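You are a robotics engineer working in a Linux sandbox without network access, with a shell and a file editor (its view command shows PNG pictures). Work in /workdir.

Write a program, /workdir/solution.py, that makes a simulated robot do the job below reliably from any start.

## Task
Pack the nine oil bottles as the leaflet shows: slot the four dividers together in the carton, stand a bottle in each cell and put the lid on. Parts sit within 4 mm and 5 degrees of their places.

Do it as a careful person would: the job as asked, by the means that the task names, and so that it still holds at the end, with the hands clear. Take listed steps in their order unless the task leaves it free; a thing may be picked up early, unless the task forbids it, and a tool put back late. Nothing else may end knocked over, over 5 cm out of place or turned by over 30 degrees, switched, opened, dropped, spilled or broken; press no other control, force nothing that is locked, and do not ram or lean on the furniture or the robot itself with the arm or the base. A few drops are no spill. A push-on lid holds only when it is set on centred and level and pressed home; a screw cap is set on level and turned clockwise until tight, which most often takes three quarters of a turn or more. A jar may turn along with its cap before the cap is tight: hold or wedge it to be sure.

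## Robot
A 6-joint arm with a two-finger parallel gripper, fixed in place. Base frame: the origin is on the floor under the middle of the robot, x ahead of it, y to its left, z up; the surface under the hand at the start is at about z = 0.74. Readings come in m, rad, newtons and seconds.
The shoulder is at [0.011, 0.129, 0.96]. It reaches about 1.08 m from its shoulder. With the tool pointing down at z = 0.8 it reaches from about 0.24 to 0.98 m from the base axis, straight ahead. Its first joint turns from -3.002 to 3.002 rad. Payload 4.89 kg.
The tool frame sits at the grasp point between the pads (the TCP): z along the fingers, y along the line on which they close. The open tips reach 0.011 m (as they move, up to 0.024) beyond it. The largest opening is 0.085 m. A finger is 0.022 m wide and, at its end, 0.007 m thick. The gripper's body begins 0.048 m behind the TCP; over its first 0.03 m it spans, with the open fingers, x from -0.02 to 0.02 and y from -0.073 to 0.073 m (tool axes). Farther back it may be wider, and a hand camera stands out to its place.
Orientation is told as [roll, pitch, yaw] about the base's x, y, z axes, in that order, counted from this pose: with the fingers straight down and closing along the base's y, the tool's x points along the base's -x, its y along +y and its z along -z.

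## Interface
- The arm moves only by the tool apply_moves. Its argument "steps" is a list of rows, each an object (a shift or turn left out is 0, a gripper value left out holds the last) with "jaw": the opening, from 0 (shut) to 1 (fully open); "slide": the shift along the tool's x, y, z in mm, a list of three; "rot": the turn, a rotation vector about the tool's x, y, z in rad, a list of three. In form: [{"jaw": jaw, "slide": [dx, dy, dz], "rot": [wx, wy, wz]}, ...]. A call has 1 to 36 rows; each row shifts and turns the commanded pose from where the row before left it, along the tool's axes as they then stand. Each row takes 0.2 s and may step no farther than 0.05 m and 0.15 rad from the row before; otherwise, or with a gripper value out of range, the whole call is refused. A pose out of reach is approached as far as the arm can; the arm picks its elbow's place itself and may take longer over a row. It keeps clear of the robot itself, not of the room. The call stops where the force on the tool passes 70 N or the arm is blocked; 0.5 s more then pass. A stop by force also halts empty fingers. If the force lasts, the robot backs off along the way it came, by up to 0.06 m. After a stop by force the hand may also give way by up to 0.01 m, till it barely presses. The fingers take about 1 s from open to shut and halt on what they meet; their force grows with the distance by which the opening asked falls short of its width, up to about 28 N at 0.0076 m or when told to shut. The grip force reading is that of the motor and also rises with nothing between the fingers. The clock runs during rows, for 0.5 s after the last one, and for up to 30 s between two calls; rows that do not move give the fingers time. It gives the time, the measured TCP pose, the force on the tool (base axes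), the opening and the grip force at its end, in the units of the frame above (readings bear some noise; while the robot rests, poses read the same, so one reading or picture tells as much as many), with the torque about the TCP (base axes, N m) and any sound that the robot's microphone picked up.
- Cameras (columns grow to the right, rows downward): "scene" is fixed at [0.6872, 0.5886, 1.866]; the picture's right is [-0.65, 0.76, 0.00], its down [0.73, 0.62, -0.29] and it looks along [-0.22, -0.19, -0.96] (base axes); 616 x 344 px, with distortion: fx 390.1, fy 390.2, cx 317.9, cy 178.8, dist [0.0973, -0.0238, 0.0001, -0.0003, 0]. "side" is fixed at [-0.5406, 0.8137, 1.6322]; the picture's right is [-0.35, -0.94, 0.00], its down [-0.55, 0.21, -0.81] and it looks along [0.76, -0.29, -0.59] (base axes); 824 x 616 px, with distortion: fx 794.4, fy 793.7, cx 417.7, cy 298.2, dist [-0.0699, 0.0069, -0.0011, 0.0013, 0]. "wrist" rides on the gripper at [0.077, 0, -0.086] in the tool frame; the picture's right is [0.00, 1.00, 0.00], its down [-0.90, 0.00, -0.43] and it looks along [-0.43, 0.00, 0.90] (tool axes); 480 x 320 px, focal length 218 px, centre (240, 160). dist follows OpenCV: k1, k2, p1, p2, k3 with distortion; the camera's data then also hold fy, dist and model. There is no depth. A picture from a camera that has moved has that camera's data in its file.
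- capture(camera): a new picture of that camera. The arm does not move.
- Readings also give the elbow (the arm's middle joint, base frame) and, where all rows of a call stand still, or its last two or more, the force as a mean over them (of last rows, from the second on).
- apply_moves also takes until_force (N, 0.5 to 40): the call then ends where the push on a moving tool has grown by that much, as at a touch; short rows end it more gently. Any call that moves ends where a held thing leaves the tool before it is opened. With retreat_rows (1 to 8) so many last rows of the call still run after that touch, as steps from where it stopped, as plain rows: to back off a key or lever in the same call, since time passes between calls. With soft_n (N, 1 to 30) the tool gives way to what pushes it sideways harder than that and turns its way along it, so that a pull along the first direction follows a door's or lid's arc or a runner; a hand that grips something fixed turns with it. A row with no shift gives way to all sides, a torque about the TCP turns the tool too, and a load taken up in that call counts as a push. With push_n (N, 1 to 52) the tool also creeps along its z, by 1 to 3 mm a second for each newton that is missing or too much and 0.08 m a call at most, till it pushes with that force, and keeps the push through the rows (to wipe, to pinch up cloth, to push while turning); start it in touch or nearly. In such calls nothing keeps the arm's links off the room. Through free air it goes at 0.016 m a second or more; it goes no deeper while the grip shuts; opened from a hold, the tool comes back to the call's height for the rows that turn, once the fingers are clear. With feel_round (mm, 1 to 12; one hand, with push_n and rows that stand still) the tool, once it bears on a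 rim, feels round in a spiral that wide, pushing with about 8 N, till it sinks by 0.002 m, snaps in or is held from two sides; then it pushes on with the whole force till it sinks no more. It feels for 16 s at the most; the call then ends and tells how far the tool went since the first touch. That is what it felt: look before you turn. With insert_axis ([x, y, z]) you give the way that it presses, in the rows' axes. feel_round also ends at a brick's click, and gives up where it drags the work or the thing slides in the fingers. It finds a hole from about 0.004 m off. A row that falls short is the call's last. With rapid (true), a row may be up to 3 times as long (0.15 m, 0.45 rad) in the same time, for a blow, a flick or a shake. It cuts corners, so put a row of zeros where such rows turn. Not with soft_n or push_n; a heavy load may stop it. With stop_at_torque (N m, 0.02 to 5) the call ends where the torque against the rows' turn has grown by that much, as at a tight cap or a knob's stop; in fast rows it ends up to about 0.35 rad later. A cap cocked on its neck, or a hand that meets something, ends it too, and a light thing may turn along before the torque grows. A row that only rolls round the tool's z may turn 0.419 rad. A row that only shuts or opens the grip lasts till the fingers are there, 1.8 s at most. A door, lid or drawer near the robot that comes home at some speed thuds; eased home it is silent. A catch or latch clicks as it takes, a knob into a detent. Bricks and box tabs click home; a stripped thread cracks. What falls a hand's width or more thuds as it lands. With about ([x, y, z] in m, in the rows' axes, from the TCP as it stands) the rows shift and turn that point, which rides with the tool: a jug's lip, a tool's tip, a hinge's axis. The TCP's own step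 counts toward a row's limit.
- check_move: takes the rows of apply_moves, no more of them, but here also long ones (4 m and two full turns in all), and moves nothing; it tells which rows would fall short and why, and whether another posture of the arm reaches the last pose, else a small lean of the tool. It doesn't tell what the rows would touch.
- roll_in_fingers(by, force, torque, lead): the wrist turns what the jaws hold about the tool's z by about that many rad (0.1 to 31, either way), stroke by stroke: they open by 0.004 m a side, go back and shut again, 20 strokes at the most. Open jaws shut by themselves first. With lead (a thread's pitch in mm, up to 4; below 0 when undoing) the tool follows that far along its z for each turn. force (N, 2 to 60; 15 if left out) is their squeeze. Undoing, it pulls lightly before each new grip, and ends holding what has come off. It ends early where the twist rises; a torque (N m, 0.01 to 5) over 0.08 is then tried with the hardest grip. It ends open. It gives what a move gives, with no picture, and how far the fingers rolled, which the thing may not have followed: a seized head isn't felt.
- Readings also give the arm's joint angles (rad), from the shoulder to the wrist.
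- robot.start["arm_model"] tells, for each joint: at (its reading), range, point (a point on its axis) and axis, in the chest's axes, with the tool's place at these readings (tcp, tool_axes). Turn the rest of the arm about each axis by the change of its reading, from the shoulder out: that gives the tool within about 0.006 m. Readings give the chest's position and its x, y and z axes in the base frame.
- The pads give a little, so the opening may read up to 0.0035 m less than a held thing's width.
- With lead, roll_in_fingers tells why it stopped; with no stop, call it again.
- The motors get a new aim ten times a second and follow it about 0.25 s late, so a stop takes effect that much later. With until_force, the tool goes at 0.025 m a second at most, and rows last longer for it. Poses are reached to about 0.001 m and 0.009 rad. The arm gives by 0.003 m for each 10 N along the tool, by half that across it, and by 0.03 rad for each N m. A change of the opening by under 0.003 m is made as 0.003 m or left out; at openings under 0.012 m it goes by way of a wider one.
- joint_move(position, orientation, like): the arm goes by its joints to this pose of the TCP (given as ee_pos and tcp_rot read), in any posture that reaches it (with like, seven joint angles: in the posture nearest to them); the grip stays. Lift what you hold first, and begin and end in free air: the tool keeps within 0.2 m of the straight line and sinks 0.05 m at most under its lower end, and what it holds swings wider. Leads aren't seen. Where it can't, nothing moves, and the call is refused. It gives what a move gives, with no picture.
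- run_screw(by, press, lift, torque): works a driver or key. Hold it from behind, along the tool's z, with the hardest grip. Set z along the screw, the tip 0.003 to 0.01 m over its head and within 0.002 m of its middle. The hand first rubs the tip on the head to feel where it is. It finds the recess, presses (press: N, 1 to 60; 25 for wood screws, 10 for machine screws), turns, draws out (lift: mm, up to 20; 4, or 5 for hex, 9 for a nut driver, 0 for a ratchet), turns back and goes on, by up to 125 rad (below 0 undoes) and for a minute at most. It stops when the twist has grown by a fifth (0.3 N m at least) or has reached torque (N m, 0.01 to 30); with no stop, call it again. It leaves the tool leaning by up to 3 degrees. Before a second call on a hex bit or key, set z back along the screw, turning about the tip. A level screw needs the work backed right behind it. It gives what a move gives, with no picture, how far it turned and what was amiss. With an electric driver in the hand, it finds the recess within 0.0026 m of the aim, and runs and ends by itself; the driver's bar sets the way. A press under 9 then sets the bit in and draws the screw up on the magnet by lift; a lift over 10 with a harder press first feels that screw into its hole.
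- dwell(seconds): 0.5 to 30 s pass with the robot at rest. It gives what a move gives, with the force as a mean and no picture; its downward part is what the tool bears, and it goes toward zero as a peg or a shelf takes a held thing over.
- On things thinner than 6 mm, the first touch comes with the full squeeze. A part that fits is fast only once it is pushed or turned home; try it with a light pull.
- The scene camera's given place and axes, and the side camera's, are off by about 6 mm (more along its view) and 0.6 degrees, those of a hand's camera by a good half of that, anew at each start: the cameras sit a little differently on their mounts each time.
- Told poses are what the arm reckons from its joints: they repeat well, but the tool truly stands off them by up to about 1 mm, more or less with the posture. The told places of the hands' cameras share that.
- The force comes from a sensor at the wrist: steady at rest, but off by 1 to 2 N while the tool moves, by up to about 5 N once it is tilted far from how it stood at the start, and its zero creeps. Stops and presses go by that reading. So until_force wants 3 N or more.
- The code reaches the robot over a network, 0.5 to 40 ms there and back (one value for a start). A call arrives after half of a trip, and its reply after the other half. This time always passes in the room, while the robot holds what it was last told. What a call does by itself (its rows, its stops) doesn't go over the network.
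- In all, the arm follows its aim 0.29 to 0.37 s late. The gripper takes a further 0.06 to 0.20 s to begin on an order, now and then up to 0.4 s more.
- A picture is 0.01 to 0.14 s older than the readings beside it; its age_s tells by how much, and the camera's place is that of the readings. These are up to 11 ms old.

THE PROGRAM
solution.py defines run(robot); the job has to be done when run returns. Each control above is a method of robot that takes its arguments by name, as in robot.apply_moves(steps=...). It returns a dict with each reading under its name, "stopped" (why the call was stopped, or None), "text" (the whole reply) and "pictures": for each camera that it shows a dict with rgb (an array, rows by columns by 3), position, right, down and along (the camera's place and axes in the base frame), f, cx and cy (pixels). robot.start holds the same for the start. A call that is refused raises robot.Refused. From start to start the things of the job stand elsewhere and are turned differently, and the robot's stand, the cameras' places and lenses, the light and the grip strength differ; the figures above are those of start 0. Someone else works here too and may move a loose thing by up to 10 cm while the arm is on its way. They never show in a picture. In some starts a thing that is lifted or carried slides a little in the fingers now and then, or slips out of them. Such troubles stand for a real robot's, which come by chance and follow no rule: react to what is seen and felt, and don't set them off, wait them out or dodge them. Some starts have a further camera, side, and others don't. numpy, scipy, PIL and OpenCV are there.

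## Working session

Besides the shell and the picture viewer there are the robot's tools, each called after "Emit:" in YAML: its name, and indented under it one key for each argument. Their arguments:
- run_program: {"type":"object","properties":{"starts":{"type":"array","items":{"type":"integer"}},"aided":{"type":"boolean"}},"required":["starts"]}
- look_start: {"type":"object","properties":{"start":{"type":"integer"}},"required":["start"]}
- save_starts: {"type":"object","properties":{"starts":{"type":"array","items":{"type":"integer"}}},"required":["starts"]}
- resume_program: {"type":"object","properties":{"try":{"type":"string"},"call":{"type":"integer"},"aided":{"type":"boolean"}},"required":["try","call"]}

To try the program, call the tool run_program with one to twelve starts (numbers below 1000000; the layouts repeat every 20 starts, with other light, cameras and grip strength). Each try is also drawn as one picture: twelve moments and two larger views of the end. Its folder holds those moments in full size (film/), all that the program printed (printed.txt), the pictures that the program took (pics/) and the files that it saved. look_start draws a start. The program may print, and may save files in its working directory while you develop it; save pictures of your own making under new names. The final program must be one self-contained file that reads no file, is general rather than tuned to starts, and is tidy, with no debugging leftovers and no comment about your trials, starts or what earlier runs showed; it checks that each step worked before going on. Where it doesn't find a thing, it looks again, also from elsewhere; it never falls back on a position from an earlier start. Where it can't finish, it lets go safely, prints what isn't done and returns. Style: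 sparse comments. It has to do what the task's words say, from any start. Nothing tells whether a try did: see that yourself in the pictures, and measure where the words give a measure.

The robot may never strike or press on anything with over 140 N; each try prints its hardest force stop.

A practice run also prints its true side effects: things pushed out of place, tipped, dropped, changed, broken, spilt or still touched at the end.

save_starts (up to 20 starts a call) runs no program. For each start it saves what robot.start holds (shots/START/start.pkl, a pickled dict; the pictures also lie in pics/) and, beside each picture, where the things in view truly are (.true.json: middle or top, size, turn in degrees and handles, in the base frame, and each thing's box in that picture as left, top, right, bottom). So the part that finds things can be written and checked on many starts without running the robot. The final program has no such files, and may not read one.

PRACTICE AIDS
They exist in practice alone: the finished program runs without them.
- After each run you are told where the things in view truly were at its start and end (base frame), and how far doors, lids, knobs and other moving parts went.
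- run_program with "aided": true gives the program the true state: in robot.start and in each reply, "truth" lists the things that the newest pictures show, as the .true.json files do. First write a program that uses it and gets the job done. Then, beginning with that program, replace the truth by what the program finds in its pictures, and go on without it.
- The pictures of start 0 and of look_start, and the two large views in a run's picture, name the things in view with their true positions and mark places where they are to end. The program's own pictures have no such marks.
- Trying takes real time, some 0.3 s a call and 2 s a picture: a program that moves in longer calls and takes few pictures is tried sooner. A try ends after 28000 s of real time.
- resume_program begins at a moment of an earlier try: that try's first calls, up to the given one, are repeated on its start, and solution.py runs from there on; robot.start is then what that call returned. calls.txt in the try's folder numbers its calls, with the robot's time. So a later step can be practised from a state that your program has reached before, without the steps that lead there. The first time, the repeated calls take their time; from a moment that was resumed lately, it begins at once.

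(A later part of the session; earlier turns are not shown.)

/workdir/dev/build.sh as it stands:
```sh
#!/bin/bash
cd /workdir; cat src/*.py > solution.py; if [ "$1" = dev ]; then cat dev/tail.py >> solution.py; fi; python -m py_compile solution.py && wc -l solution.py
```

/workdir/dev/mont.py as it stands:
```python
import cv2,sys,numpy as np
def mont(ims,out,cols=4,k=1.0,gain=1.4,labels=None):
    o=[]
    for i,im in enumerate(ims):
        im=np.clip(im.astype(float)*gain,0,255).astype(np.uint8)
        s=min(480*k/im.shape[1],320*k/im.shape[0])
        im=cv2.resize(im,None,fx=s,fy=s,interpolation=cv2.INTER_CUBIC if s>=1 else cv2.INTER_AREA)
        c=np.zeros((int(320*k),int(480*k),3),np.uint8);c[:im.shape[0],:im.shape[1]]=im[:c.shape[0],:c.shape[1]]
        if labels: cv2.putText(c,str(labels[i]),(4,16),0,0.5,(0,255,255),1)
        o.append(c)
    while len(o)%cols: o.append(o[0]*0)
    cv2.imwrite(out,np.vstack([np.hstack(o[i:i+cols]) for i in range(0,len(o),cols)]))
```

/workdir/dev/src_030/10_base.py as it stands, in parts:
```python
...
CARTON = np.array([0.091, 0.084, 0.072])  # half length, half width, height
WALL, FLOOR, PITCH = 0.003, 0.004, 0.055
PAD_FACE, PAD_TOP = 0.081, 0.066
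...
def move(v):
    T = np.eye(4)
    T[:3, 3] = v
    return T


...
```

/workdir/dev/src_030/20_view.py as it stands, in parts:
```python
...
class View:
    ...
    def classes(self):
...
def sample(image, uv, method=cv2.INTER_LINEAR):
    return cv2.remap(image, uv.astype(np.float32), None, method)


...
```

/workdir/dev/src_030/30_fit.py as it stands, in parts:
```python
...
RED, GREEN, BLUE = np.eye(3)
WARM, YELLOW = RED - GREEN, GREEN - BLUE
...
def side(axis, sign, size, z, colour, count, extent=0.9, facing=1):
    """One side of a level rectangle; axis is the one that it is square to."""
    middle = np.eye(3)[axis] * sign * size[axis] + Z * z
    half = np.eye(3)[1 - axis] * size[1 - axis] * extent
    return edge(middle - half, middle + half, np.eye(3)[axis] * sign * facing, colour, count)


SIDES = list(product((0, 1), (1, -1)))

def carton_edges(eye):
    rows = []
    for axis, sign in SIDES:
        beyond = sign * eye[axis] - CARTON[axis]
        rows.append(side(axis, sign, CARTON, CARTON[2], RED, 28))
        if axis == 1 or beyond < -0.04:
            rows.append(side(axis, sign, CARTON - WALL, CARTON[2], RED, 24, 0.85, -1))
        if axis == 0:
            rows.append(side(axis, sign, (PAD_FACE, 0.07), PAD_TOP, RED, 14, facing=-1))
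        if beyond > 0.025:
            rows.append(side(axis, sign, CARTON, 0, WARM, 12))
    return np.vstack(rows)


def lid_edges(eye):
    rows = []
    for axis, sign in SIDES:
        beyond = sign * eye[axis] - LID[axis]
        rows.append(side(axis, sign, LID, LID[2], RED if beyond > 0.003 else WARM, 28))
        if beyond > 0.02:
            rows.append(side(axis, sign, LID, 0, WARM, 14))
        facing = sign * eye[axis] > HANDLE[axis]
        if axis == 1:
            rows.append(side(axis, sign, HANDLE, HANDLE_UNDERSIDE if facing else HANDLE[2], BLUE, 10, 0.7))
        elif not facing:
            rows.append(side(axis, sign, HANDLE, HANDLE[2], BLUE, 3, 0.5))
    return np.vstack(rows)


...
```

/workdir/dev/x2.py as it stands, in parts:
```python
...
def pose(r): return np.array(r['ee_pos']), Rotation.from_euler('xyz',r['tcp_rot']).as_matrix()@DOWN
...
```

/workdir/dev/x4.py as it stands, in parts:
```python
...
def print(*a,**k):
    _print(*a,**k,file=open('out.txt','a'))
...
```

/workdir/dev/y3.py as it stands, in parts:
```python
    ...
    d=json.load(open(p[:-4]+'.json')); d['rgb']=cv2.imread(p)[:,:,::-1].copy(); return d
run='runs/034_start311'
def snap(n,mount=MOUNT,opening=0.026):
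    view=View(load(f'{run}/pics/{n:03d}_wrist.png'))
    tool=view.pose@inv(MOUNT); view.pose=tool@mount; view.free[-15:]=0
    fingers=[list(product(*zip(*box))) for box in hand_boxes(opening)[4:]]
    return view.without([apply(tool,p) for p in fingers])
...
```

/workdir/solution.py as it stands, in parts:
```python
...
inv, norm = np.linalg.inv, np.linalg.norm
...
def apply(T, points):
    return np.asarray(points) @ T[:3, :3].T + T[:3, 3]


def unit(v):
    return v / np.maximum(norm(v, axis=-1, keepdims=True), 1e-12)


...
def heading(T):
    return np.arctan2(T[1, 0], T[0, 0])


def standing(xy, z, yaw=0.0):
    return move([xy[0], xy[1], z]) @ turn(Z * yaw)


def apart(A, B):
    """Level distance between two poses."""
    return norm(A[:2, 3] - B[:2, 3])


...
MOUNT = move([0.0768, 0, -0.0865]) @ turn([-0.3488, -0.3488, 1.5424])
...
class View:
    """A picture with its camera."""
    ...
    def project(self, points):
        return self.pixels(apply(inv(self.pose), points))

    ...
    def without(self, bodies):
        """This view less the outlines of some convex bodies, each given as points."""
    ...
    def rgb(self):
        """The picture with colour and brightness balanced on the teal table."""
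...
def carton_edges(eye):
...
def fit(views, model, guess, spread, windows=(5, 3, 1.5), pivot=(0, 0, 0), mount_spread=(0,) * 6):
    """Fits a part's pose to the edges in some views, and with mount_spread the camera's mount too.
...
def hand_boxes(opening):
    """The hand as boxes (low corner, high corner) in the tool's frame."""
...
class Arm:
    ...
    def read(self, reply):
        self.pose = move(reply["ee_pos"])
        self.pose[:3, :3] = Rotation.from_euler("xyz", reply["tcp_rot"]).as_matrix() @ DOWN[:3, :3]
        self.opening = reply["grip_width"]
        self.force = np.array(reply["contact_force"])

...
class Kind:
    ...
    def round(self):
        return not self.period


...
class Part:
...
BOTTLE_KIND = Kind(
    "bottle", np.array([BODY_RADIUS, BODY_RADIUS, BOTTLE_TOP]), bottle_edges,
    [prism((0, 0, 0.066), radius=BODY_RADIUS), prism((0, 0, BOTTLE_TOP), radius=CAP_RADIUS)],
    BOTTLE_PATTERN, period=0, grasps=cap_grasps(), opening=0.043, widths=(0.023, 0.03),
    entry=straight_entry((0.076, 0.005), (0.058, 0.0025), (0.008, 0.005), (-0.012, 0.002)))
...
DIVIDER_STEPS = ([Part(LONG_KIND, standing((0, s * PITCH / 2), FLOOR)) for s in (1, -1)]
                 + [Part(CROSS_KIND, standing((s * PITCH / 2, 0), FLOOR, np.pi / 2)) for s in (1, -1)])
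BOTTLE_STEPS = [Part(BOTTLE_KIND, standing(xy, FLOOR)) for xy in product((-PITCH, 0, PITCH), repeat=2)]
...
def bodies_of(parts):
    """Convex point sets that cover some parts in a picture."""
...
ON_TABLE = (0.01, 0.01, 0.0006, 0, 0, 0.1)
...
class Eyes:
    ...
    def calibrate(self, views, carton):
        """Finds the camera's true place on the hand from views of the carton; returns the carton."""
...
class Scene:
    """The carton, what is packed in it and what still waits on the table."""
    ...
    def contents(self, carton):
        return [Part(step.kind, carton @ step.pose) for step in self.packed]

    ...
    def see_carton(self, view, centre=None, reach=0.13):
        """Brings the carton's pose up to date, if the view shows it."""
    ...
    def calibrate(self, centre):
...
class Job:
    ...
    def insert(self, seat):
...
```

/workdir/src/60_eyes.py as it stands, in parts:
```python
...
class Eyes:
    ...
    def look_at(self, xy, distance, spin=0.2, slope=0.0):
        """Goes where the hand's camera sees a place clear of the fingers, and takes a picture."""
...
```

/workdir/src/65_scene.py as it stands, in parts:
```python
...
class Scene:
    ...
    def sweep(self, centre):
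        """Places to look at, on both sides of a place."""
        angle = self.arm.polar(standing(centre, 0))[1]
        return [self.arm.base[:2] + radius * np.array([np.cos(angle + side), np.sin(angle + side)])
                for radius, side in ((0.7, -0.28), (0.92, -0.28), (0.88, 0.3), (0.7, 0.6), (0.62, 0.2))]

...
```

View /tmp/m.png

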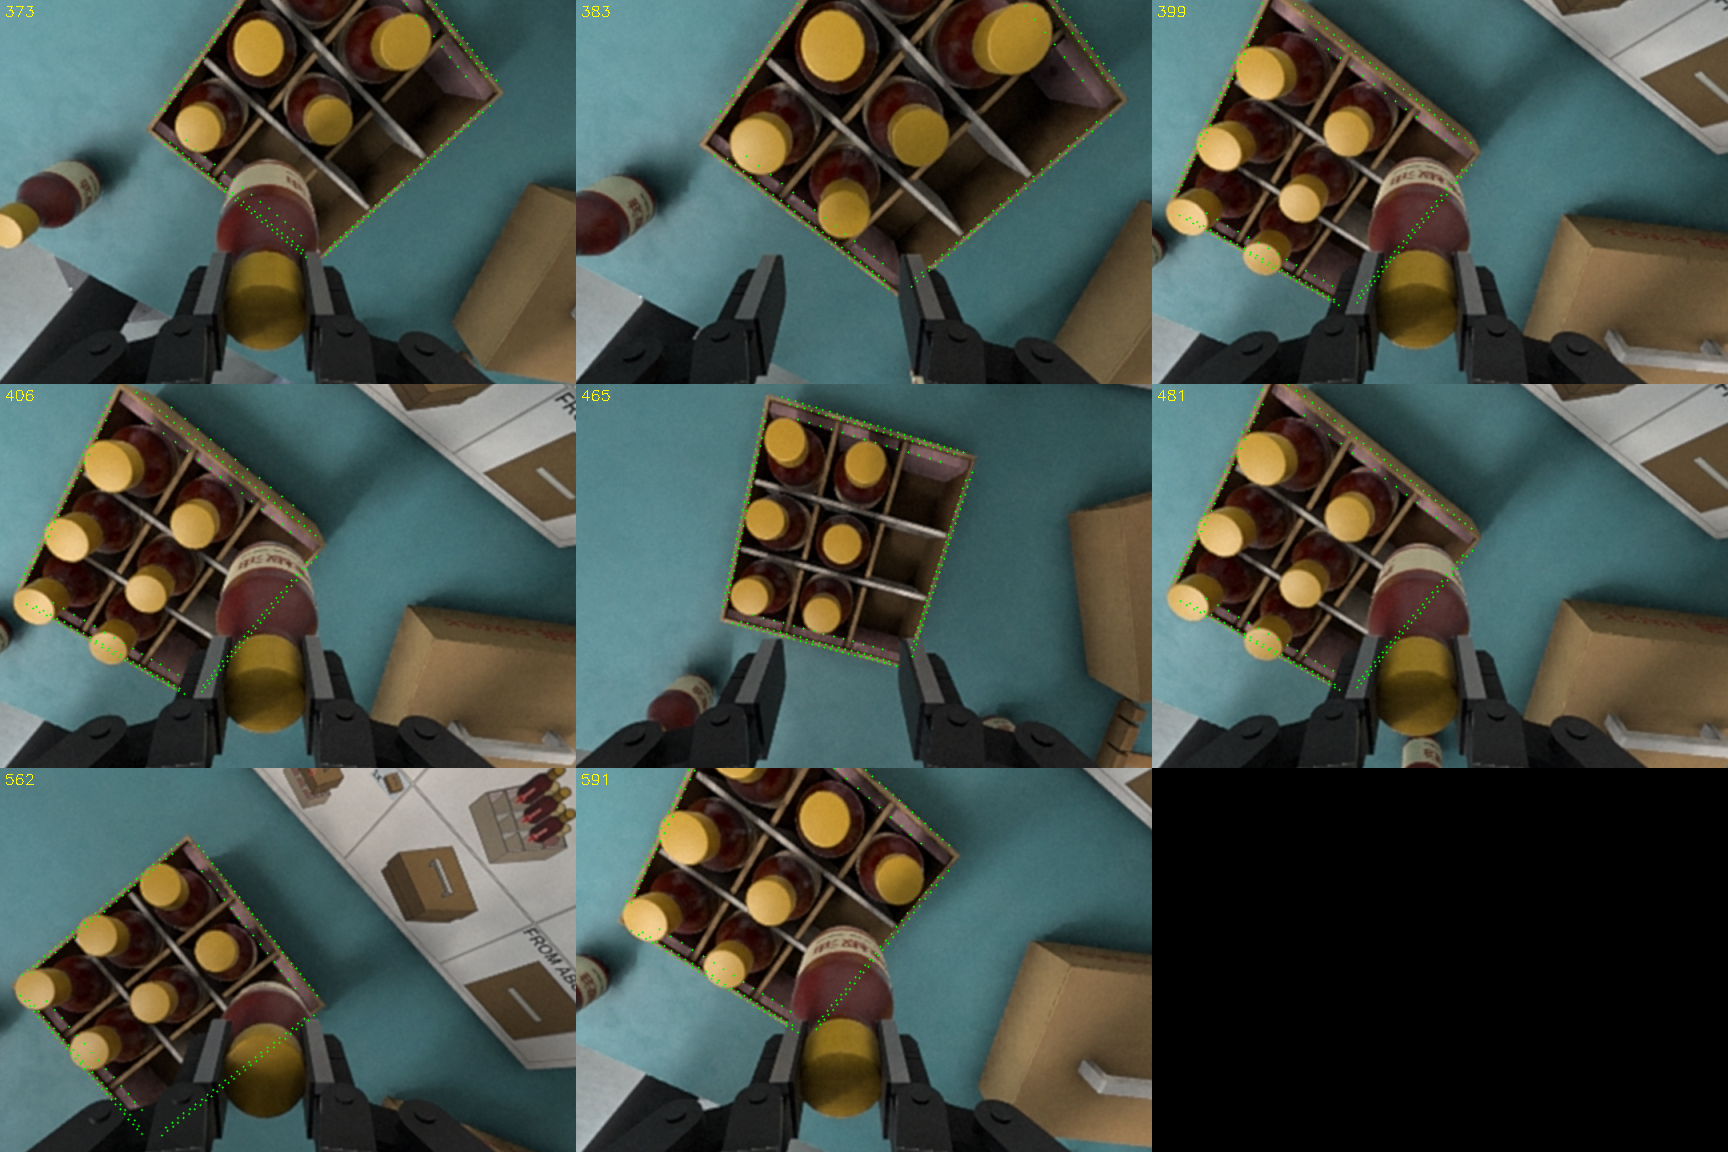

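```bash
cd /workdir && cat > dev/y4.py <<'EOF'
from y3 import *
import solution as S
class A: pass
eyes=Eyes(None,None); eyes.mount,eyes.table,eyes.spread=mount,table,ON_TABLE
sc=Scene(None,eyes)
true=standing((0.622,0.543),table,np.radians(-140))
bs=sorted(BOTTLE_STEPS,key=lambda s:(s.pose[1,3]*apply(inv(true),[0,0,0.96])[1], s.pose[0,3]*apply(inv(true),[0,0,0.96])[0]))
ims=[];labs=[]
for n,k in ((373,5),(399,6),(406,6),(465,6),(481,6),(488,6),(546,6),(562,6),(591,7)):
    v=snap(n,mount)
    sc.packed=DIVIDER_STEPS+bs[:k]; sc.carton=sc.home=true
    tool=v.pose@inv(mount)
    if n not in (465,546):
        held=standing(tool[:2,3],tool[2,3]-0.105)
        v=v.without(bodies_of([Part(BOTTLE_KIND,held)]))
    w=v.without(bodies_of(sc.contents(true)))
    fits=[fit([w],carton_edges,true,ON_TABLE,win) for win in ((3,1.5),(9,5,3,1.5))]
    print(n,[( (1000*(inv(true)@f.pose)[:2,3]).round(1).tolist(), round(np.degrees(heading(inv(true)@f.pose)),1), round(f.support,2)) for f in fits], inv(inv(v.pose)@true)[:3,3].round(3))
    if n in (399,562):
        im=cv2.resize(v.rgb[:,:,::-1].clip(0,255).astype(np.uint8),None,fx=4,fy=4,interpolation=cv2.INTER_CUBIC)
        for P,c in ((true,(0,255,0)),(max(fits,key=lambda f:f.support).pose,(0,0,255))):
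            rows=carton_edges(inv(inv(v.pose)@P)[:3,3])
            for u in v.project(apply(P,rows[:,:3])): cv2.circle(im,tuple(np.round(4*u+1.5).astype(int)),2,c,-1)
        ims.append(im[50:1050,250:1200])
cv2.imwrite('/tmp/m.png',np.hstack(ims))
EOF
cd dev && sed -i "s#run='runs/034_start311'#run='/workdir/runs/034_start311'#" y3.py && python y4.py
```

```text
0.9009076188112178 [0.61873144 0.53805228 0.74003427] -139.94582720641964
373 [([0.7, -0.1], np.float64(0.2), np.float64(1.0)), ([0.7, -0.1], np.float64(0.2), np.float64(1.0))] [-0.    -0.047  0.323]
399 [([1.4, -0.2], np.float64(0.2), np.float64(0.76)), ([-5.0, -0.4], np.float64(0.1), np.float64(0.78))] [-0.115  0.013  0.322]
406 [([1.4, -0.1], np.float64(0.2), np.float64(0.76)), ([1.4, -0.1], np.float64(0.3), np.float64(0.76))] [-0.119  0.011  0.323]
465 [([0.4, -0.1], np.float64(0.1), np.float64(0.96)), ([0.4, -0.1], np.float64(0.1), np.float64(0.96))] [-0.002  0.001  0.361]
481 [([1.1, -0.2], np.float64(0.3), np.float64(0.71)), ([-5.2, -0.4], np.float64(0.1), np.float64(0.76))] [-0.115  0.011  0.322]
488 [([0.9, -0.3], np.float64(0.3), np.float64(0.72)), ([0.9, -0.4], np.float64(0.2), np.float64(0.7))] [-0.12   0.011  0.322]
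546 [([0.5, -0.2], np.float64(0.1), np.float64(0.95)), ([0.5, -0.2], np.float64(0.1), np.float64(0.95))] [-0.003  0.003  0.362]
562 [([0.4, -0.2], np.float64(0.2), np.float64(0.98)), ([0.4, -0.2], np.float64(0.2), np.float64(0.98))] [-0.079  0.027  0.345]
591 [([0.5, -0.2], np.float64(0.3), np.float64(0.98)), ([0.5, -0.2], np.float64(0.3), np.float64(0.98))] [-0.061  0.013  0.322]
```

View /tmp/m.png

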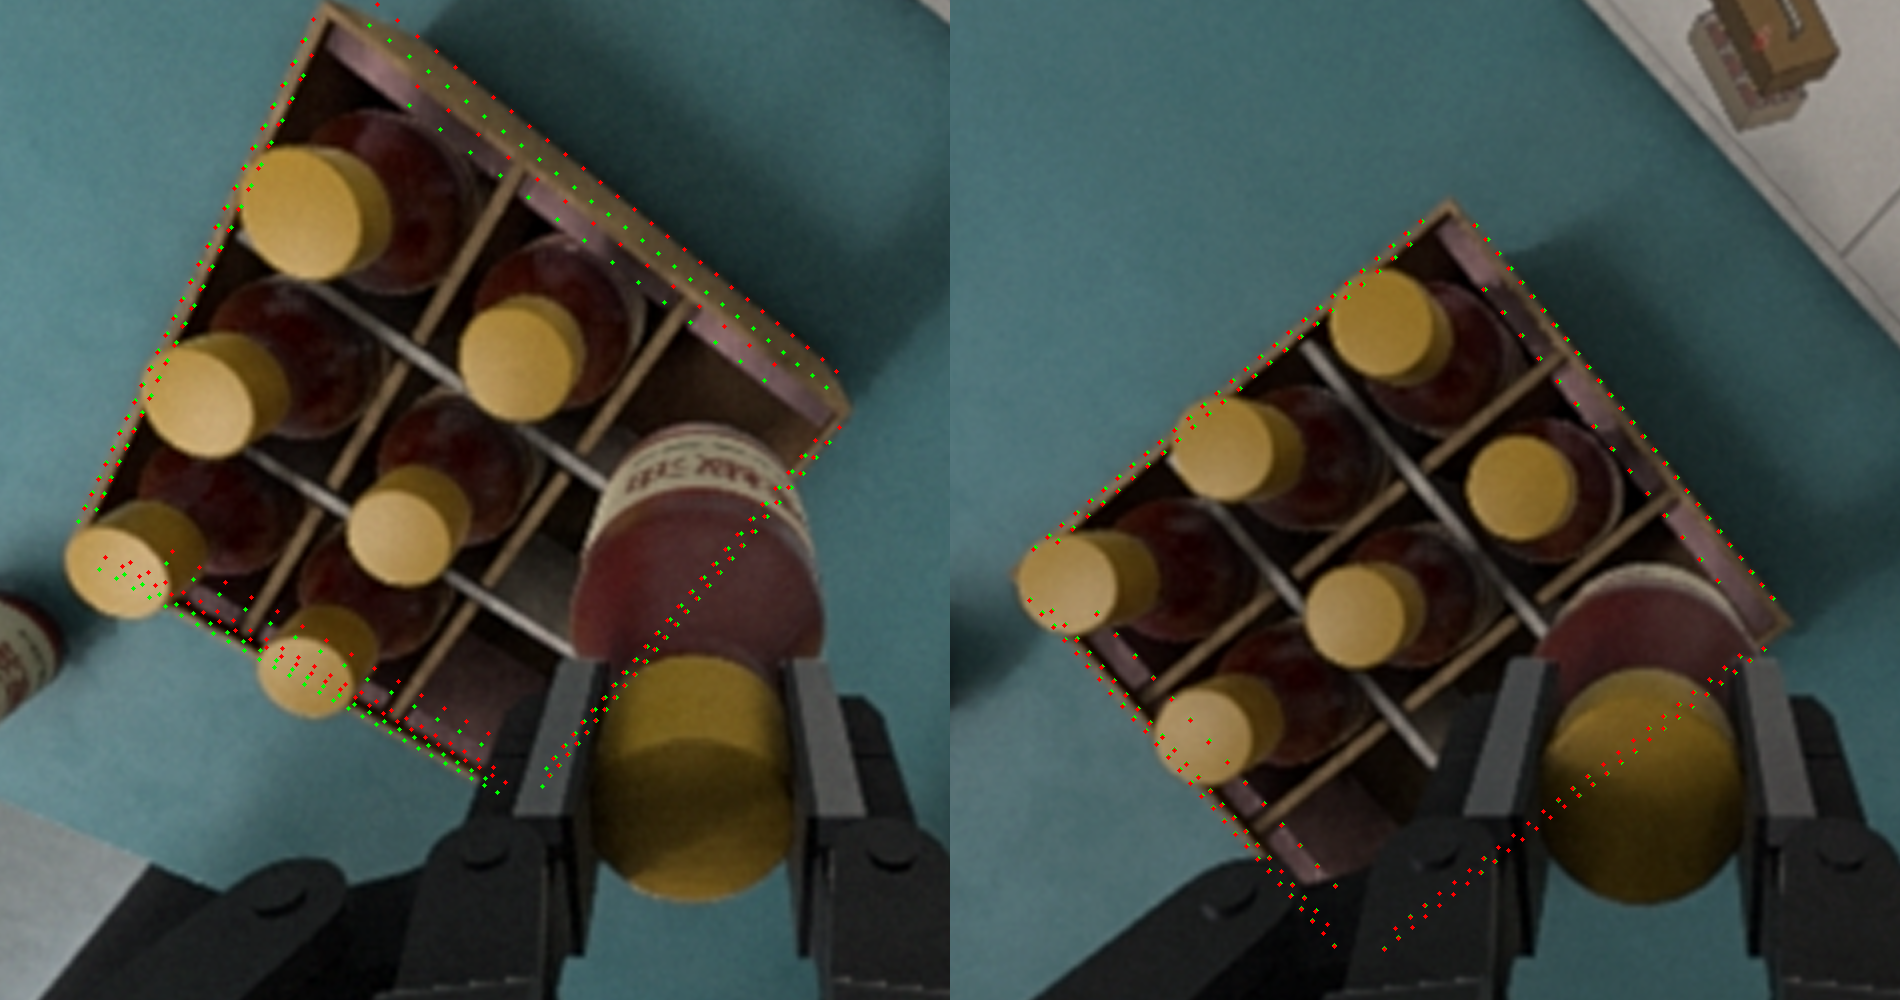

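```bash
cd /workdir && cp -r src dev/src_034 && cp solution.py dev/solution_034.py && ls dev/ends && cat dev/ends/*.txt 2>/dev/null | cut -c1-60 | head -40; ls runs | grep -E "^0(29|3)" | tr '\n' ' '; cat dev/rep.sh | head -20
```

```text
029.txt
m.py
200 C .567 .454 -47 L .547 .436 133 .587 .473 133 X .549 .47
201 C .724 .398 -133 L .705 .418 47 .745 .38 47 X .744 .418 
202 C .745 .425 -44 L .727 .405 136 .765 .444 136 X .726 .44
203 C .768 .542 137 L .749 .522 -43 .786 .563 137 X .748 .56
204 C .764 .328 -44 L .745 .308 136 .783 .348 136 X .745 .34
205 C .592 .342 -108 L .566 .351 72 .618 .334 72 X .601 .368
206 C .728 .299 -145 L .713 .321 -145 .744 .276 35 X .751 .3
207 C .651 .34 141 L .634 .319 141 .668 .362 141 X .63 .358 
208 C .698 .341 -42 L .68 .321 138 .716 .361 138 X .678 .359
209 C .658 .404 -75 L .631 .397 105 .684 .412 -75 X .651 .43
210 C .648 .412 69 L .623 .422 69 .674 .403 69 X .659 .437 1
211 C .621 .543 -140 L .605 .564 40 .64 .522 40 X .643 .56 1
029_start200 029_start201 029_start202 029_start203 029_start204 029_start205 029_start206 029_start207 029_start208 029_start209 029_start210 029_start211 030_start212 030_start213 030_start214 030_start215 030_start216 030_start217 030_start218 030_start219 030_start223 030_start224 030_start226 030_start230 031_start223 031_start66 031_start73 031_start78 031_start84 031_start90 031_start97 032_start218 032_start223 032_start49 032_start66 032_start73 032_start78 032_start84 032_start90 032_start93 032_start97 033_start102 033_start104 033_start112 033_start119 034_start300 034_start301 034_start302 034_start303 034_start304 034_start305 034_start306 034_start307 034_start308 034_start309 034_start310 034_start311 #!/bin/bash
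# rep.sh RUN [all]: prints anything unusual
for d in /workdir/runs/$1_*; do 
if [ "$2" = all ]; then echo "== $(basename $d)"; cut -c1-600 $d/out.txt | head -40; else python3 - $d <<'P'
import sys,re,os
L=open(sys.argv[1]+'/out.txt').read().split('\n')
print('==',os.path.basename(sys.argv[1]),L[0][:8],[l for l in L if l.startswith('end')])
for l in L[1:70]:
    n=len(re.findall(r'dz',l)); 
    if not l.strip() or l.startswith('end') or l.startswith('stock 13'): continue
    sup=[float(x) for x in re.findall(r'(?:H|ca|lo|cr|bo|li|lid)(\d\.\d\d)',l)]
    big=re.search(r'\[[^\]]*([3-9]|\d\d)[^\]]*\]',l) or re.search(r't([2-9]|\d\d)',l.replace('start',''))
    dz=[abs(float(x)) for x in re.findall(r'(?:dz|press)(-?\d+\.\d)',l)]
    if l[:2] in('bo','li','lo','cr') and n==(2 if l[:2] in('lo','cr') else 1) and len(re.findall(r' c\d',l))==1 and '!' not in l and not big and min(sup)>=.36 and max(dz)<2.5: continue
    print(l[:600])
P
fi; done
```

```bash
cd /workdir && cat > dev/y5.py <<'EOF'
# collects hover views of the carton, with a reference pose from the last overhead look
import sys, json, glob, os, pickle
sys.path.insert(0,'/workdir')
import numpy as np, cv2
from solution import *
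def load(p):
    d=json.load(open(p[:-4]+'.json')); d['rgb']=cv2.imread(p)[:,:,::-1].copy(); return d
def snap(p,mount=MOUNT,opening=0.026):
    view=View(load(p)); tool=view.pose@inv(MOUNT); view.pose=tool@mount; view.free[-15:]=0
    fingers=[list(product(*zip(*box))) for box in hand_boxes(opening)[4:]]
    return view.without([apply(tool,q) for q in fingers])
if __name__=='__main__':
  out=[]
  for run in sorted(glob.glob('/workdir/runs/030_*')+glob.glob('/workdir/runs/034_*')+glob.glob('/workdir/runs/029_*')):
    P=sorted(glob.glob(run+'/pics/*_wrist.png'),key=lambda p:int(os.path.basename(p).split('_')[0]))[1:]
    tools=[View(load(p)).pose@inv(MOUNT) for p in P]
    eyes=Eyes(None,None); sc=Scene(None,eyes)
    views=[snap(p,opening=0.085) for p in P[:5]]
    v=views[0]; mid=apply(v.pose,[0.42*unit(np.array([0,-0.2,1]))])[0,:2]
    if not sc.see_carton(v,mid,0.3): print(run,'none'); continue
    carton=eyes.calibrate(views,sc.carton)
    if carton is None: print(run,'nocal'); continue
    sc.carton=sc.home=carton
    # last stock-taking picture: tool at about 1.0 with tilt 14
    ks=[i for i,T in enumerate(tools) if 0.985<T[2,3]<1.008 and i>30 and apart(T,carton)<0.2]
    if not ks: print(run,'nostock'); continue
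    k=ks[-1]; sc.packed=DIVIDER_STEPS+BOTTLE_STEPS
    if not sc.see_carton(snap(P[k],eyes.mount,0.043)): print(run,'noref'); continue
    ref=sc.carton; packed=[]; items=[]
    for p,T in list(zip(P,tools))[25:k]:
        loc=apply(inv(ref),T[:3,3]); tilt=np.arccos(-T[2,2])
        if 0.955<T[2,3]<0.985 and abs(loc[:2]).max()<0.068:
            cell=min(range(9),key=lambda i:norm(BOTTLE_STEPS[i].pose[:2,3]-loc[:2]))
            if cell in packed: continue
            items.append((p,list(packed),cell)); packed.append(cell)
    out.append((run,eyes.mount,eyes.table,ref,items)); print(os.path.basename(run),len(items),end='; ',flush=True)
  pickle.dump(out,open('/tmp/hover.pkl','wb'))
EOF
time python dev/y5.py
```

```text
029_start200 9; 029_start201 9; 029_start202 9; 029_start203 9; 029_start204 9; 029_start205 8; 029_start206 9; 029_start207 9; 029_start208 9; 029_start209 9; 029_start210 9; 029_start211 9; 030_start212 9; 030_start213 9; 030_start214 8; 030_start215 9; 030_start216 9; 030_start217 9; 030_start218 9; 030_start219 9; 030_start223 8; 030_start224 9; 030_start226 9; 030_start230 9; 034_start300 9; 034_start301 9; 034_start302 9; 034_start303 8; 034_start304 9; 034_start305 9; 034_start306 9; 034_start307 9; 034_start308 9; 034_start309 9; 034_start310 9; 034_start311 9; 
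real	0m55.859s
user	0m48.683s
sys	0m1.882s
```

```bash
cd /workdir/dev && cat > y6.py <<'EOF'
from y5 import *
from multiprocessing import Pool
def make(rimcut, footfrom, footn, inner):
    def model(eye):
        rows=[]
        for axis,sign in SIDES:
            beyond=sign*eye[axis]-CARTON[axis]
            if not (footfrom<beyond<rimcut):
                rows.append(side(axis,sign,CARTON,CARTON[2],RED,28))
            if axis==1 or beyond<-0.04:
                rows.append(side(axis,sign,CARTON-WALL,CARTON[2],RED,24,0.85,-1))
            if axis==0:
                rows.append(side(axis,sign,(PAD_FACE,0.07),PAD_TOP,RED,14,facing=-1))
            if beyond>footfrom:
                rows.append(side(axis,sign,CARTON,0,WARM if inner=='w' or beyond>rimcut else RED,footn if beyond<rimcut else 12))
        return np.vstack(rows)
    return model
V={'old':carton_edges,'foot0-35w':make(0.035,0.0,28,'w'),'foot0-35r':make(0.035,0.0,28,'r'),'foot0-infw':make(9,0.0,28,'w'),'foot0-infr':make(9,0.0,28,'r')}
def job(entry):
    run,mount,table,ref,items=entry; out=[]
    for p,packed,cell in items:
        v=snap(p,mount); tool=v.pose@inv(mount)
        held=standing(tool[:2,3]+0.006*tool[:2,2],tool[2,3]-0.105)
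        parts=[Part(BOTTLE_KIND,held)]+[Part(s.kind,ref@s.pose) for s in DIVIDER_STEPS+[BOTTLE_STEPS[i] for i in packed]]
        w=v.without(bodies_of(parts)); eye=(inv(ref)@v.pose)[:3,3]
        beyond=(np.abs(eye[:2])-CARTON[:2])
        r={}
        for name,model in V.items():
            e=[]
            for off in (0*X,0.005*X*np.sign(eye[0]),0.005*Y*np.sign(eye[1]),-0.004*(X*np.sign(eye[0])+Y*np.sign(eye[1]))):
                f=max((fit([w],model,ref@move(off),ON_TABLE,win) for win in ((3,1.5),(9,5,3,1.5))),key=lambda f:f.support)
                e.append((1000*apart(f.pose@BOTTLE_STEPS[cell].pose,ref@BOTTLE_STEPS[cell].pose),f.support))
            r[name]=e
        out.append((p,beyond,r))
    return out
if __name__=='__main__':
    data=pickle.load(open('/tmp/hover.pkl','rb'))
    with Pool(2) as pool: res=sum(pool.map(job,data),[])
    pickle.dump(res,open('/tmp/res.pkl','wb'))
    b=np.array([r[1].max() for r in res])
    for lo,hi in ((-1,0),(0,0.012),(0.012,0.025),(0.025,0.035),(0.035,1)):
        m=(b>=lo)&(b<hi); print('beyond',lo,hi,m.sum())
        if not m.any(): continue
        for name in V:
            E=np.array([r[2][name] for r in res])[m]
            print('   %-12s'%name,'median %.2f p90 %.2f max %.1f'%(np.median(E[:,0,0]),np.percentile(E[:,0,0],90),E[:,0,0].max()),'n>2.5 by guess',(E[:,:,0]>2.5).sum(0),'support med %.2f min %.2f'%(np.median(E[:,0,1]),E[:,0,1].min()))
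EOF
time OMP_NUM_THREADS=1 OPENBLAS_NUM_THREADS=1 python y6.py
```

```text
beyond -1 0 230
   old          median 0.36 p90 0.76 max 6.4 n>2.5 by guess [ 8 12  8  8] support med 0.98 min 0.70
   foot0-35w    median 0.36 p90 0.74 max 6.4 n>2.5 by guess [ 8 12  8  8] support med 0.98 min 0.70
   foot0-35r    median 0.36 p90 0.76 max 6.4 n>2.5 by guess [ 8 12  8  8] support med 0.98 min 0.70
   foot0-infw   median 0.36 p90 0.74 max 6.4 n>2.5 by guess [ 8 12  8  8] support med 0.98 min 0.70
   foot0-infr   median 0.36 p90 0.76 max 6.4 n>2.5 by guess [ 8 12  8  8] support med 0.98 min 0.70
beyond 0 0.012 46
   old          median 0.64 p90 1.04 max 6.4 n>2.5 by guess [1 3 1 1] support med 0.90 min 0.58
   foot0-35w    median 0.51 p90 0.92 max 6.2 n>2.5 by guess [1 3 1 1] support med 1.00 min 0.72
   foot0-35r    median 0.59 p90 0.96 max 6.2 n>2.5 by guess [1 3 1 1] support med 0.99 min 0.74
   foot0-infw   median 0.51 p90 0.92 max 6.2 n>2.5 by guess [1 3 1 1] support med 1.00 min 0.72
   foot0-infr   median 0.59 p90 0.96 max 6.2 n>2.5 by guess [1 3 1 1] support med 0.99 min 0.74
beyond 0.012 0.025 22
   old          median 0.56 p90 0.90 max 5.4 n>2.5 by guess [1 7 5 0] support med 0.92 min 0.67
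   foot0-35w    median 0.51 p90 0.82 max 0.9 n>2.5 by guess [0 1 0 0] support med 0.99 min 0.78
   foot0-35r    median 0.46 p90 0.68 max 0.8 n>2.5 by guess [0 2 0 2] support med 1.00 min 0.77
   foot0-infw   median 0.51 p90 0.82 max 0.9 n>2.5 by guess [0 1 0 0] support med 0.99 min 0.78
   foot0-infr   median 0.46 p90 0.68 max 0.8 n>2.5 by guess [0 2 0 2] support med 1.00 min 0.77
beyond 0.025 0.035 15
   old          median 0.47 p90 1.03 max 1.2 n>2.5 by guess [0 4 0 0] support med 0.86 min 0.73
   foot0-35w    median 0.36 p90 0.71 max 0.8 n>2.5 by guess [0 3 0 0] support med 0.97 min 0.76
   foot0-35r    median 0.45 p90 0.96 max 2.6 n>2.5 by guess [1 4 1 1] support med 0.98 min 0.54
   foot0-infw   median 0.36 p90 0.71 max 0.8 n>2.5 by guess [0 3 0 0] support med 0.97 min 0.76
   foot0-infr   median 0.45 p90 0.77 max 2.6 n>2.5 by guess [1 4 1 1] support med 0.98 min 0.54
beyond 0.035 1 7
   old          median 0.69 p90 0.99 max 1.4 n>2.5 by guess [0 0 0 0] support med 0.91 min 0.77
   foot0-35w    median 0.69 p90 0.99 max 1.4 n>2.5 by guess [0 0 0 0] support med 0.91 min 0.77
   foot0-35r    median 0.69 p90 0.99 max 1.4 n>2.5 by guess [0 0 0 0] support med 0.91 min 0.77
   foot0-infw   median 0.43 p90 0.77 max 0.9 n>2.5 by guess [0 0 0 0] support med 0.98 min 0.91
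   foot0-infr   median 0.45 p90 0.83 max 1.1 n>2.5 by guess [0 0 0 0] support med 1.00 min 0.89
real	0m56.979s
user	1m42.001s
sys	0m0.429s
```

```bash
cd /workdir/dev && cat > y7.py <<'EOF'
from y6 import *
import solution as S
res=pickle.load(open('/tmp/res.pkl','rb'))
for p,b,r in res:
    e=np.array(r['foot0-infw'])
    if e[:,0].max()>2.5: print(p[14:].replace('/pics/',' ').replace('_wrist.png',''),b.round(3),e[:,0].round(1),e[:,1].round(2))
data=pickle.load(open('/tmp/hover.pkl','rb'))
truth={300:(.568,.452),301:(.723,.395),302:(.745,.424),303:(.776,.552),304:(.765,.328),305:(.592,.341),306:(.725,.295),307:(.652,.341),308:(.699,.34),309:(.657,.401),310:(.647,.407),311:(.619,.538)}
for run,mount,table,ref,items in data:
    n=int(run[-3:])
    if n not in truth: continue
    P=sorted(glob.glob(run+'/pics/*_wrist.png'))[1:6]; views=[snap(p,opening=0.085) for p in P]
    g=standing(np.add(truth[n],0.004),0.742,heading(ref)); o=[]
    for m in (carton_edges,V['foot0-infw']):
        f=fit(views,m,g,ON_TABLE,(24,16,12,9,6,4,3,2,1.5),mount_spread=(0.005,)*3+(0.008,)*3); o.append(f)
    print(n,[(round(f.support,2),(1000*(f.pose[:3,3]-np.r_[truth[n],0.74])).round(1).tolist()) for f in o],(1000*(o[0].mount-o[1].mount)[:3,3]).round(2))
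EOF
python y7.py | sed 's/np.float64//g'
```

```text
029_start203 261 [-0.035  0.008] [6.2 6.2 6.2 6.2] [1. 1. 1. 1.]
029_start203 289 [-0.064 -0.004] [6. 6. 6. 6.] [0.99 0.99 0.99 0.99]
029_start203 316 [-0.006 -0.008] [4.6 4.6 4.6 4.6] [1. 1. 1. 1.]
029_start203 343 [-0.033 -0.048] [6.3 6.3 6.3 6.3] [0.98 0.98 0.98 0.98]
029_start203 370 [-0.064 -0.059] [5.9 5.9 5.9 5.9] [0.98 0.98 1.   0.98]
029_start203 398 [-0.005 -0.061] [4.4 4.4 4.4 4.4] [1. 1. 1. 1.]
029_start203 424 [-0.038 -0.023] [ 6.4  6.4  6.4 11.6] [0.9  0.9  0.9  0.35]
029_start203 451 [-0.064 -0.055] [5.6 5.6 5.6 5.6] [0.97 0.97 0.97 0.97]
029_start203 479 [-0.005 -0.05 ] [4.4 4.4 4.4 4.4] [0.96 0.96 0.96 0.96]
029_start204 321 [-0.069  0.001] [0.6 4.4 0.6 0.7] [0.97 0.61 0.97 1.  ]
029_start210 380 [-0.074 -0.007] [0.6 4.8 0.6 0.6] [1.   0.81 1.   1.  ]
030_start213 290 [-0.069 -0.002] [0.6 4.6 0.6 0.6] [1.   0.53 1.   1.  ]
030_start219 308 [-0.065 -0.003] [0.5 4.8 0.5 0.5] [1.  0.6 1.  1. ]
030_start224 295 [-0.067  0.002] [0.9 5.7 0.9 0.9] [1.   0.64 1.   1.  ]
030_start226 460 [-0.063 -0.001] [0.2 5.4 0.2 0.2] [0.96 0.55 0.96 1.  ]
034_start304 297 [-0.081  0.033] [0.4 5.3 0.4 0.4] [1.   0.56 1.   1.  ]
034_start306 451 [-0.09  0.02] [0.5 4.4 0.5 0.5] [1.   0.52 1.   1.  ]
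034_start308 301 [-0.085  0.029] [0.2 4.7 0.2 0.2] [1.   0.53 1.   1.  ]
034_start309 293 [-0.081  0.028] [0.5 4.9 0.5 0.5] [0.98 0.53 0.98 0.98]
300 [((0.94), [0.3, 0.5, 0.7]), ((0.93), [0.3, 0.5, 0.6])] [ 0.02 -0.05 -0.14]
301 [((0.83), [0.1, 0.9, 0.9]), ((0.83), [0.1, 0.9, 0.7])] [-0.    0.02 -0.14]
302 [((0.92), [-0.5, 0.6, 1.6]), ((0.92), [-0.5, 0.6, 1.7])] [-0.02 -0.1   0.05]
303 [((0.91), [0.3, 0.5, 1.3]), ((0.91), [0.3, 0.5, 1.1])] [ 0.02  0.   -0.14]
304 [((0.78), [-0.9, 0.3, 0.5]), ((0.81), [-0.9, 0.3, 0.3])] [-0.03 -0.12 -0.25]
305 [((0.91), [0.4, -0.7, 0.9]), ((0.91), [0.4, -0.7, 0.9])] [-0.  0.  0.]
306 [((0.83), [-0.8, -0.1, 1.0]), ((0.85), [-0.8, -0.1, 0.9])] [ 0.01  0.04 -0.17]
307 [((0.93), [1.1, -1.0, 0.3]), ((0.92), [1.1, -1.0, 0.2])] [-0.04 -0.01 -0.13]
308 [((0.9), [0.5, 0.4, 0.5]), ((0.9), [0.5, 0.4, 0.5])] [-0.01 -0.02 -0.06]
309 [((0.87), [-0.1, -0.4, 0.4]), ((0.88), [-0.1, -0.4, 0.2])] [ 0.05  0.02 -0.26]
310 [((0.89), [-0.5, -0.3, 0.5]), ((0.89), [-0.5, -0.3, 0.5])] [ 0.  0. -0.]
311 [((0.9), [-0.3, 0.0, 0.8]), ((0.91), [-0.3, 0.0, 0.8])] [-0.   -0.04 -0.01]
```

```bash
cd /workdir && python - <<'EOF'
import re
p='src/30_fit.py'; s=open(p).read()
old=s[s.index('def carton_edges'):s.index('def lid_edges')]
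new='''def carton_edges(eye):
    """Of a wall that shows its outside the foot stands out against the table, of the others the rim."""
    rows = []
    for axis, sign in SIDES:
        beyond = sign * eye[axis] - CARTON[axis]
        z, colour = (0, WARM) if beyond > 0 else (CARTON[2], RED)
        rows.append(side(axis, sign, CARTON, z, colour, 28))
        if axis == 1 or beyond < -0.04:
            rows.append(side(axis, sign, CARTON - WALL, CARTON[2], RED, 24, 0.85, -1))
        if axis == 0:
            rows.append(side(axis, sign, (PAD_FACE, 0.07), PAD_TOP, RED, 14, facing=-1))
    return np.vstack(rows)


'''
open(p,'w').write(s.replace(old,new))
EOF
dev/build.sh; ls shots/3 shots/3/pics; python - <<'EOF'
import json,glob
f=glob.glob('/workdir/shots/3/pics/*scene*.true.json')[0]
print(open(f).read()[:700])
EOF
cat > dev/y8.py <<'EOF'
import sys, json, glob, os, pickle
sys.path.insert(0,'/workdir')
import numpy as np, cv2
from solution import *
class R: pass
def setup(n):
    r=R(); r.start=pickle.load(open(f'/workdir/shots/{n}/start.pkl','rb'))
    arm=Arm(r); eyes=Eyes(r,arm); sc=Scene(arm,eyes)
    def travel(T): arm.aim=arm.pose=T
    arm.travel=travel; arm.follow=lambda *a,**k:None
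    def capture(camera):
        P=arm.pose@MOUNT
        return {'pictures':{'wrist':dict(rgb=np.full((320,480,3),90,np.uint8),position=P[:3,3],right=P[:3,0],down=P[:3,1],along=P[:3,2],f=217.6,cx=240,cy=160)}}
    r.capture=capture; arm.opening=0.085
    return r,arm,eyes,sc
def things(n):
    t=json.load(open(glob.glob(f'/workdir/shots/{n}/pics/*scene*.true.json')[0]))
    return t['things'] if isinstance(t,dict) and 'things' in t else t
EOF
```

```text
1411 solution.py
shots/3:
pics
start.pkl

shots/3/pics:
000_scene.json
000_scene.png
000_scene.true.json
000_side.json
000_side.png
000_side.true.json
000_wrist.json
000_wrist.png
000_wrist.true.json
{"time_s": 0.0, "things": [{"name": "bottle carton", "centre": [0.776, 0.552, 0.776], "size": [0.182, 0.168, 0.072], "yaw": 136.0, "tilt": 0, "foot_top_z": [0.74, 0.812], "box": [354, 104, 435, 183]}, {"name": "long divider", "centre": [0.657, 0.245, 0.778], "size": [0.174, 0.003, 0.064], "yaw": -42.0, "tilt": 0, "foot_top_z": [0.746, 0.81], "box": [357, 230, 417, 265]}, {"name": "cross divider", "centre": [0.702, 0.295, 0.778], "size": [0.16, 0.003, 0.064], "yaw": -42.0, "tilt": 0, "foot_top_z": [0.746, 0.81], "box": [369, 211, 424, 243]}, {"name": "long divider", "centre": [0.679, 0.27, 0.778], "size": [0.174, 0.003, 0.064], "yaw": -42.0, "tilt": 0, "foot_top_z": [0.746, 0.81], "box": [362
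```

```bash
cd /workdir/dev && cat > y9.py <<'EOF'
from y8 import *
def table_mask(r,G):
    v=View(r.start['pictures']['scene'])
    t=sample(v.classes['table'].astype(np.float32),v.project(np.dstack([G,np.full(G.shape[:2],0.74)])))>0.6
    t=cv2.morphologyEx(t.astype(np.uint8),cv2.MORPH_OPEN,np.ones((5,5)))
    n,lab,st,_=cv2.connectedComponentsWithStats(t); k=1+st[1:,4].argmax()
    rect=cv2.minAreaRect(np.argwhere(lab==k)[:,::-1].astype(np.float32))
    m=np.zeros(t.shape,np.uint8); cv2.fillConvexPoly(m,cv2.boxPoints(rect).round().astype(np.int32),1); return m>0,rect
def main(places):
    xs=np.arange(-0.2,1.4,0.01); ys=np.arange(-0.3,1.3,0.01); G=np.stack(np.meshgrid(xs,ys),-1)
    ims=[]
    for n in range(20):
        r,arm,eyes,sc=setup(n); T=things(n)
        c=np.array([t for t in T if t['name']=='bottle carton'][0]['centre'][:2])
        m,rect=table_mask(r,G); cnt=np.zeros(m.shape,int); first=cnt.copy(); tips=[]
        for i,place in enumerate(places(sc,c)):
            v=eyes.look_at(place,0.4); ok=norm(G-place,axis=2)<0.39; tips.append(arm.pose[:3,3].copy())
            for dx,dy,z in ((0,0,0.108),(0.025,0,0.108),(-0.025,0,0.108),(0,0.025,0.108),(0,-0.025,0.108),(0,0,0.03)):
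                P=np.dstack([G+(dx,dy),np.full(G.shape[:2],0.74+z)]); ok&=sample(v.free,v.project(P))>0.99
            cnt+=ok
            if i<5: first+=ok
        rr=norm(G-arm.base[:2],axis=2); reach=m&(rr<1.14)
        im=np.zeros(m.shape+(3,),np.uint8); im[m]=(70,70,70); im[reach]=(0,0,255); im[reach&(cnt>0)]=(0,200,255); im[reach&(cnt>1)]=(0,120,0); im[reach&(first>0)&(cnt>1)]=(0,200,0)
        im=cv2.resize(im,None,fx=2,fy=2,interpolation=cv2.INTER_NEAREST)
        px=lambda p:(int((p[0]+0.2)*200),int((p[1]+0.3)*200))
        for t in T: cv2.circle(im,px(t['centre']),3,(255,255,255) if 'bottle' in t['name'] else (255,0,255),-1)
        for p in tips: cv2.drawMarker(im,px(p),(255,128,0),cv2.MARKER_CROSS,8)
        cv2.circle(im,px(arm.base),5,(255,255,0),1)
        im=im[::-1].copy(); cv2.putText(im,'%d  %.0f%% %.0f%%'%(n,100*(first[reach]>0).mean(),100*(cnt[reach]>0).mean()),(4,16),0,0.5,(255,255,255),1); ims.append(im)
    cv2.imwrite('/tmp/m.png',np.vstack([np.hstack(ims[i:i+5]) for i in range(0,20,5)]))
if __name__=='__main__': main(lambda sc,c: sc.sweep(c))
EOF
python y9.py
```

```text
(no output)
```

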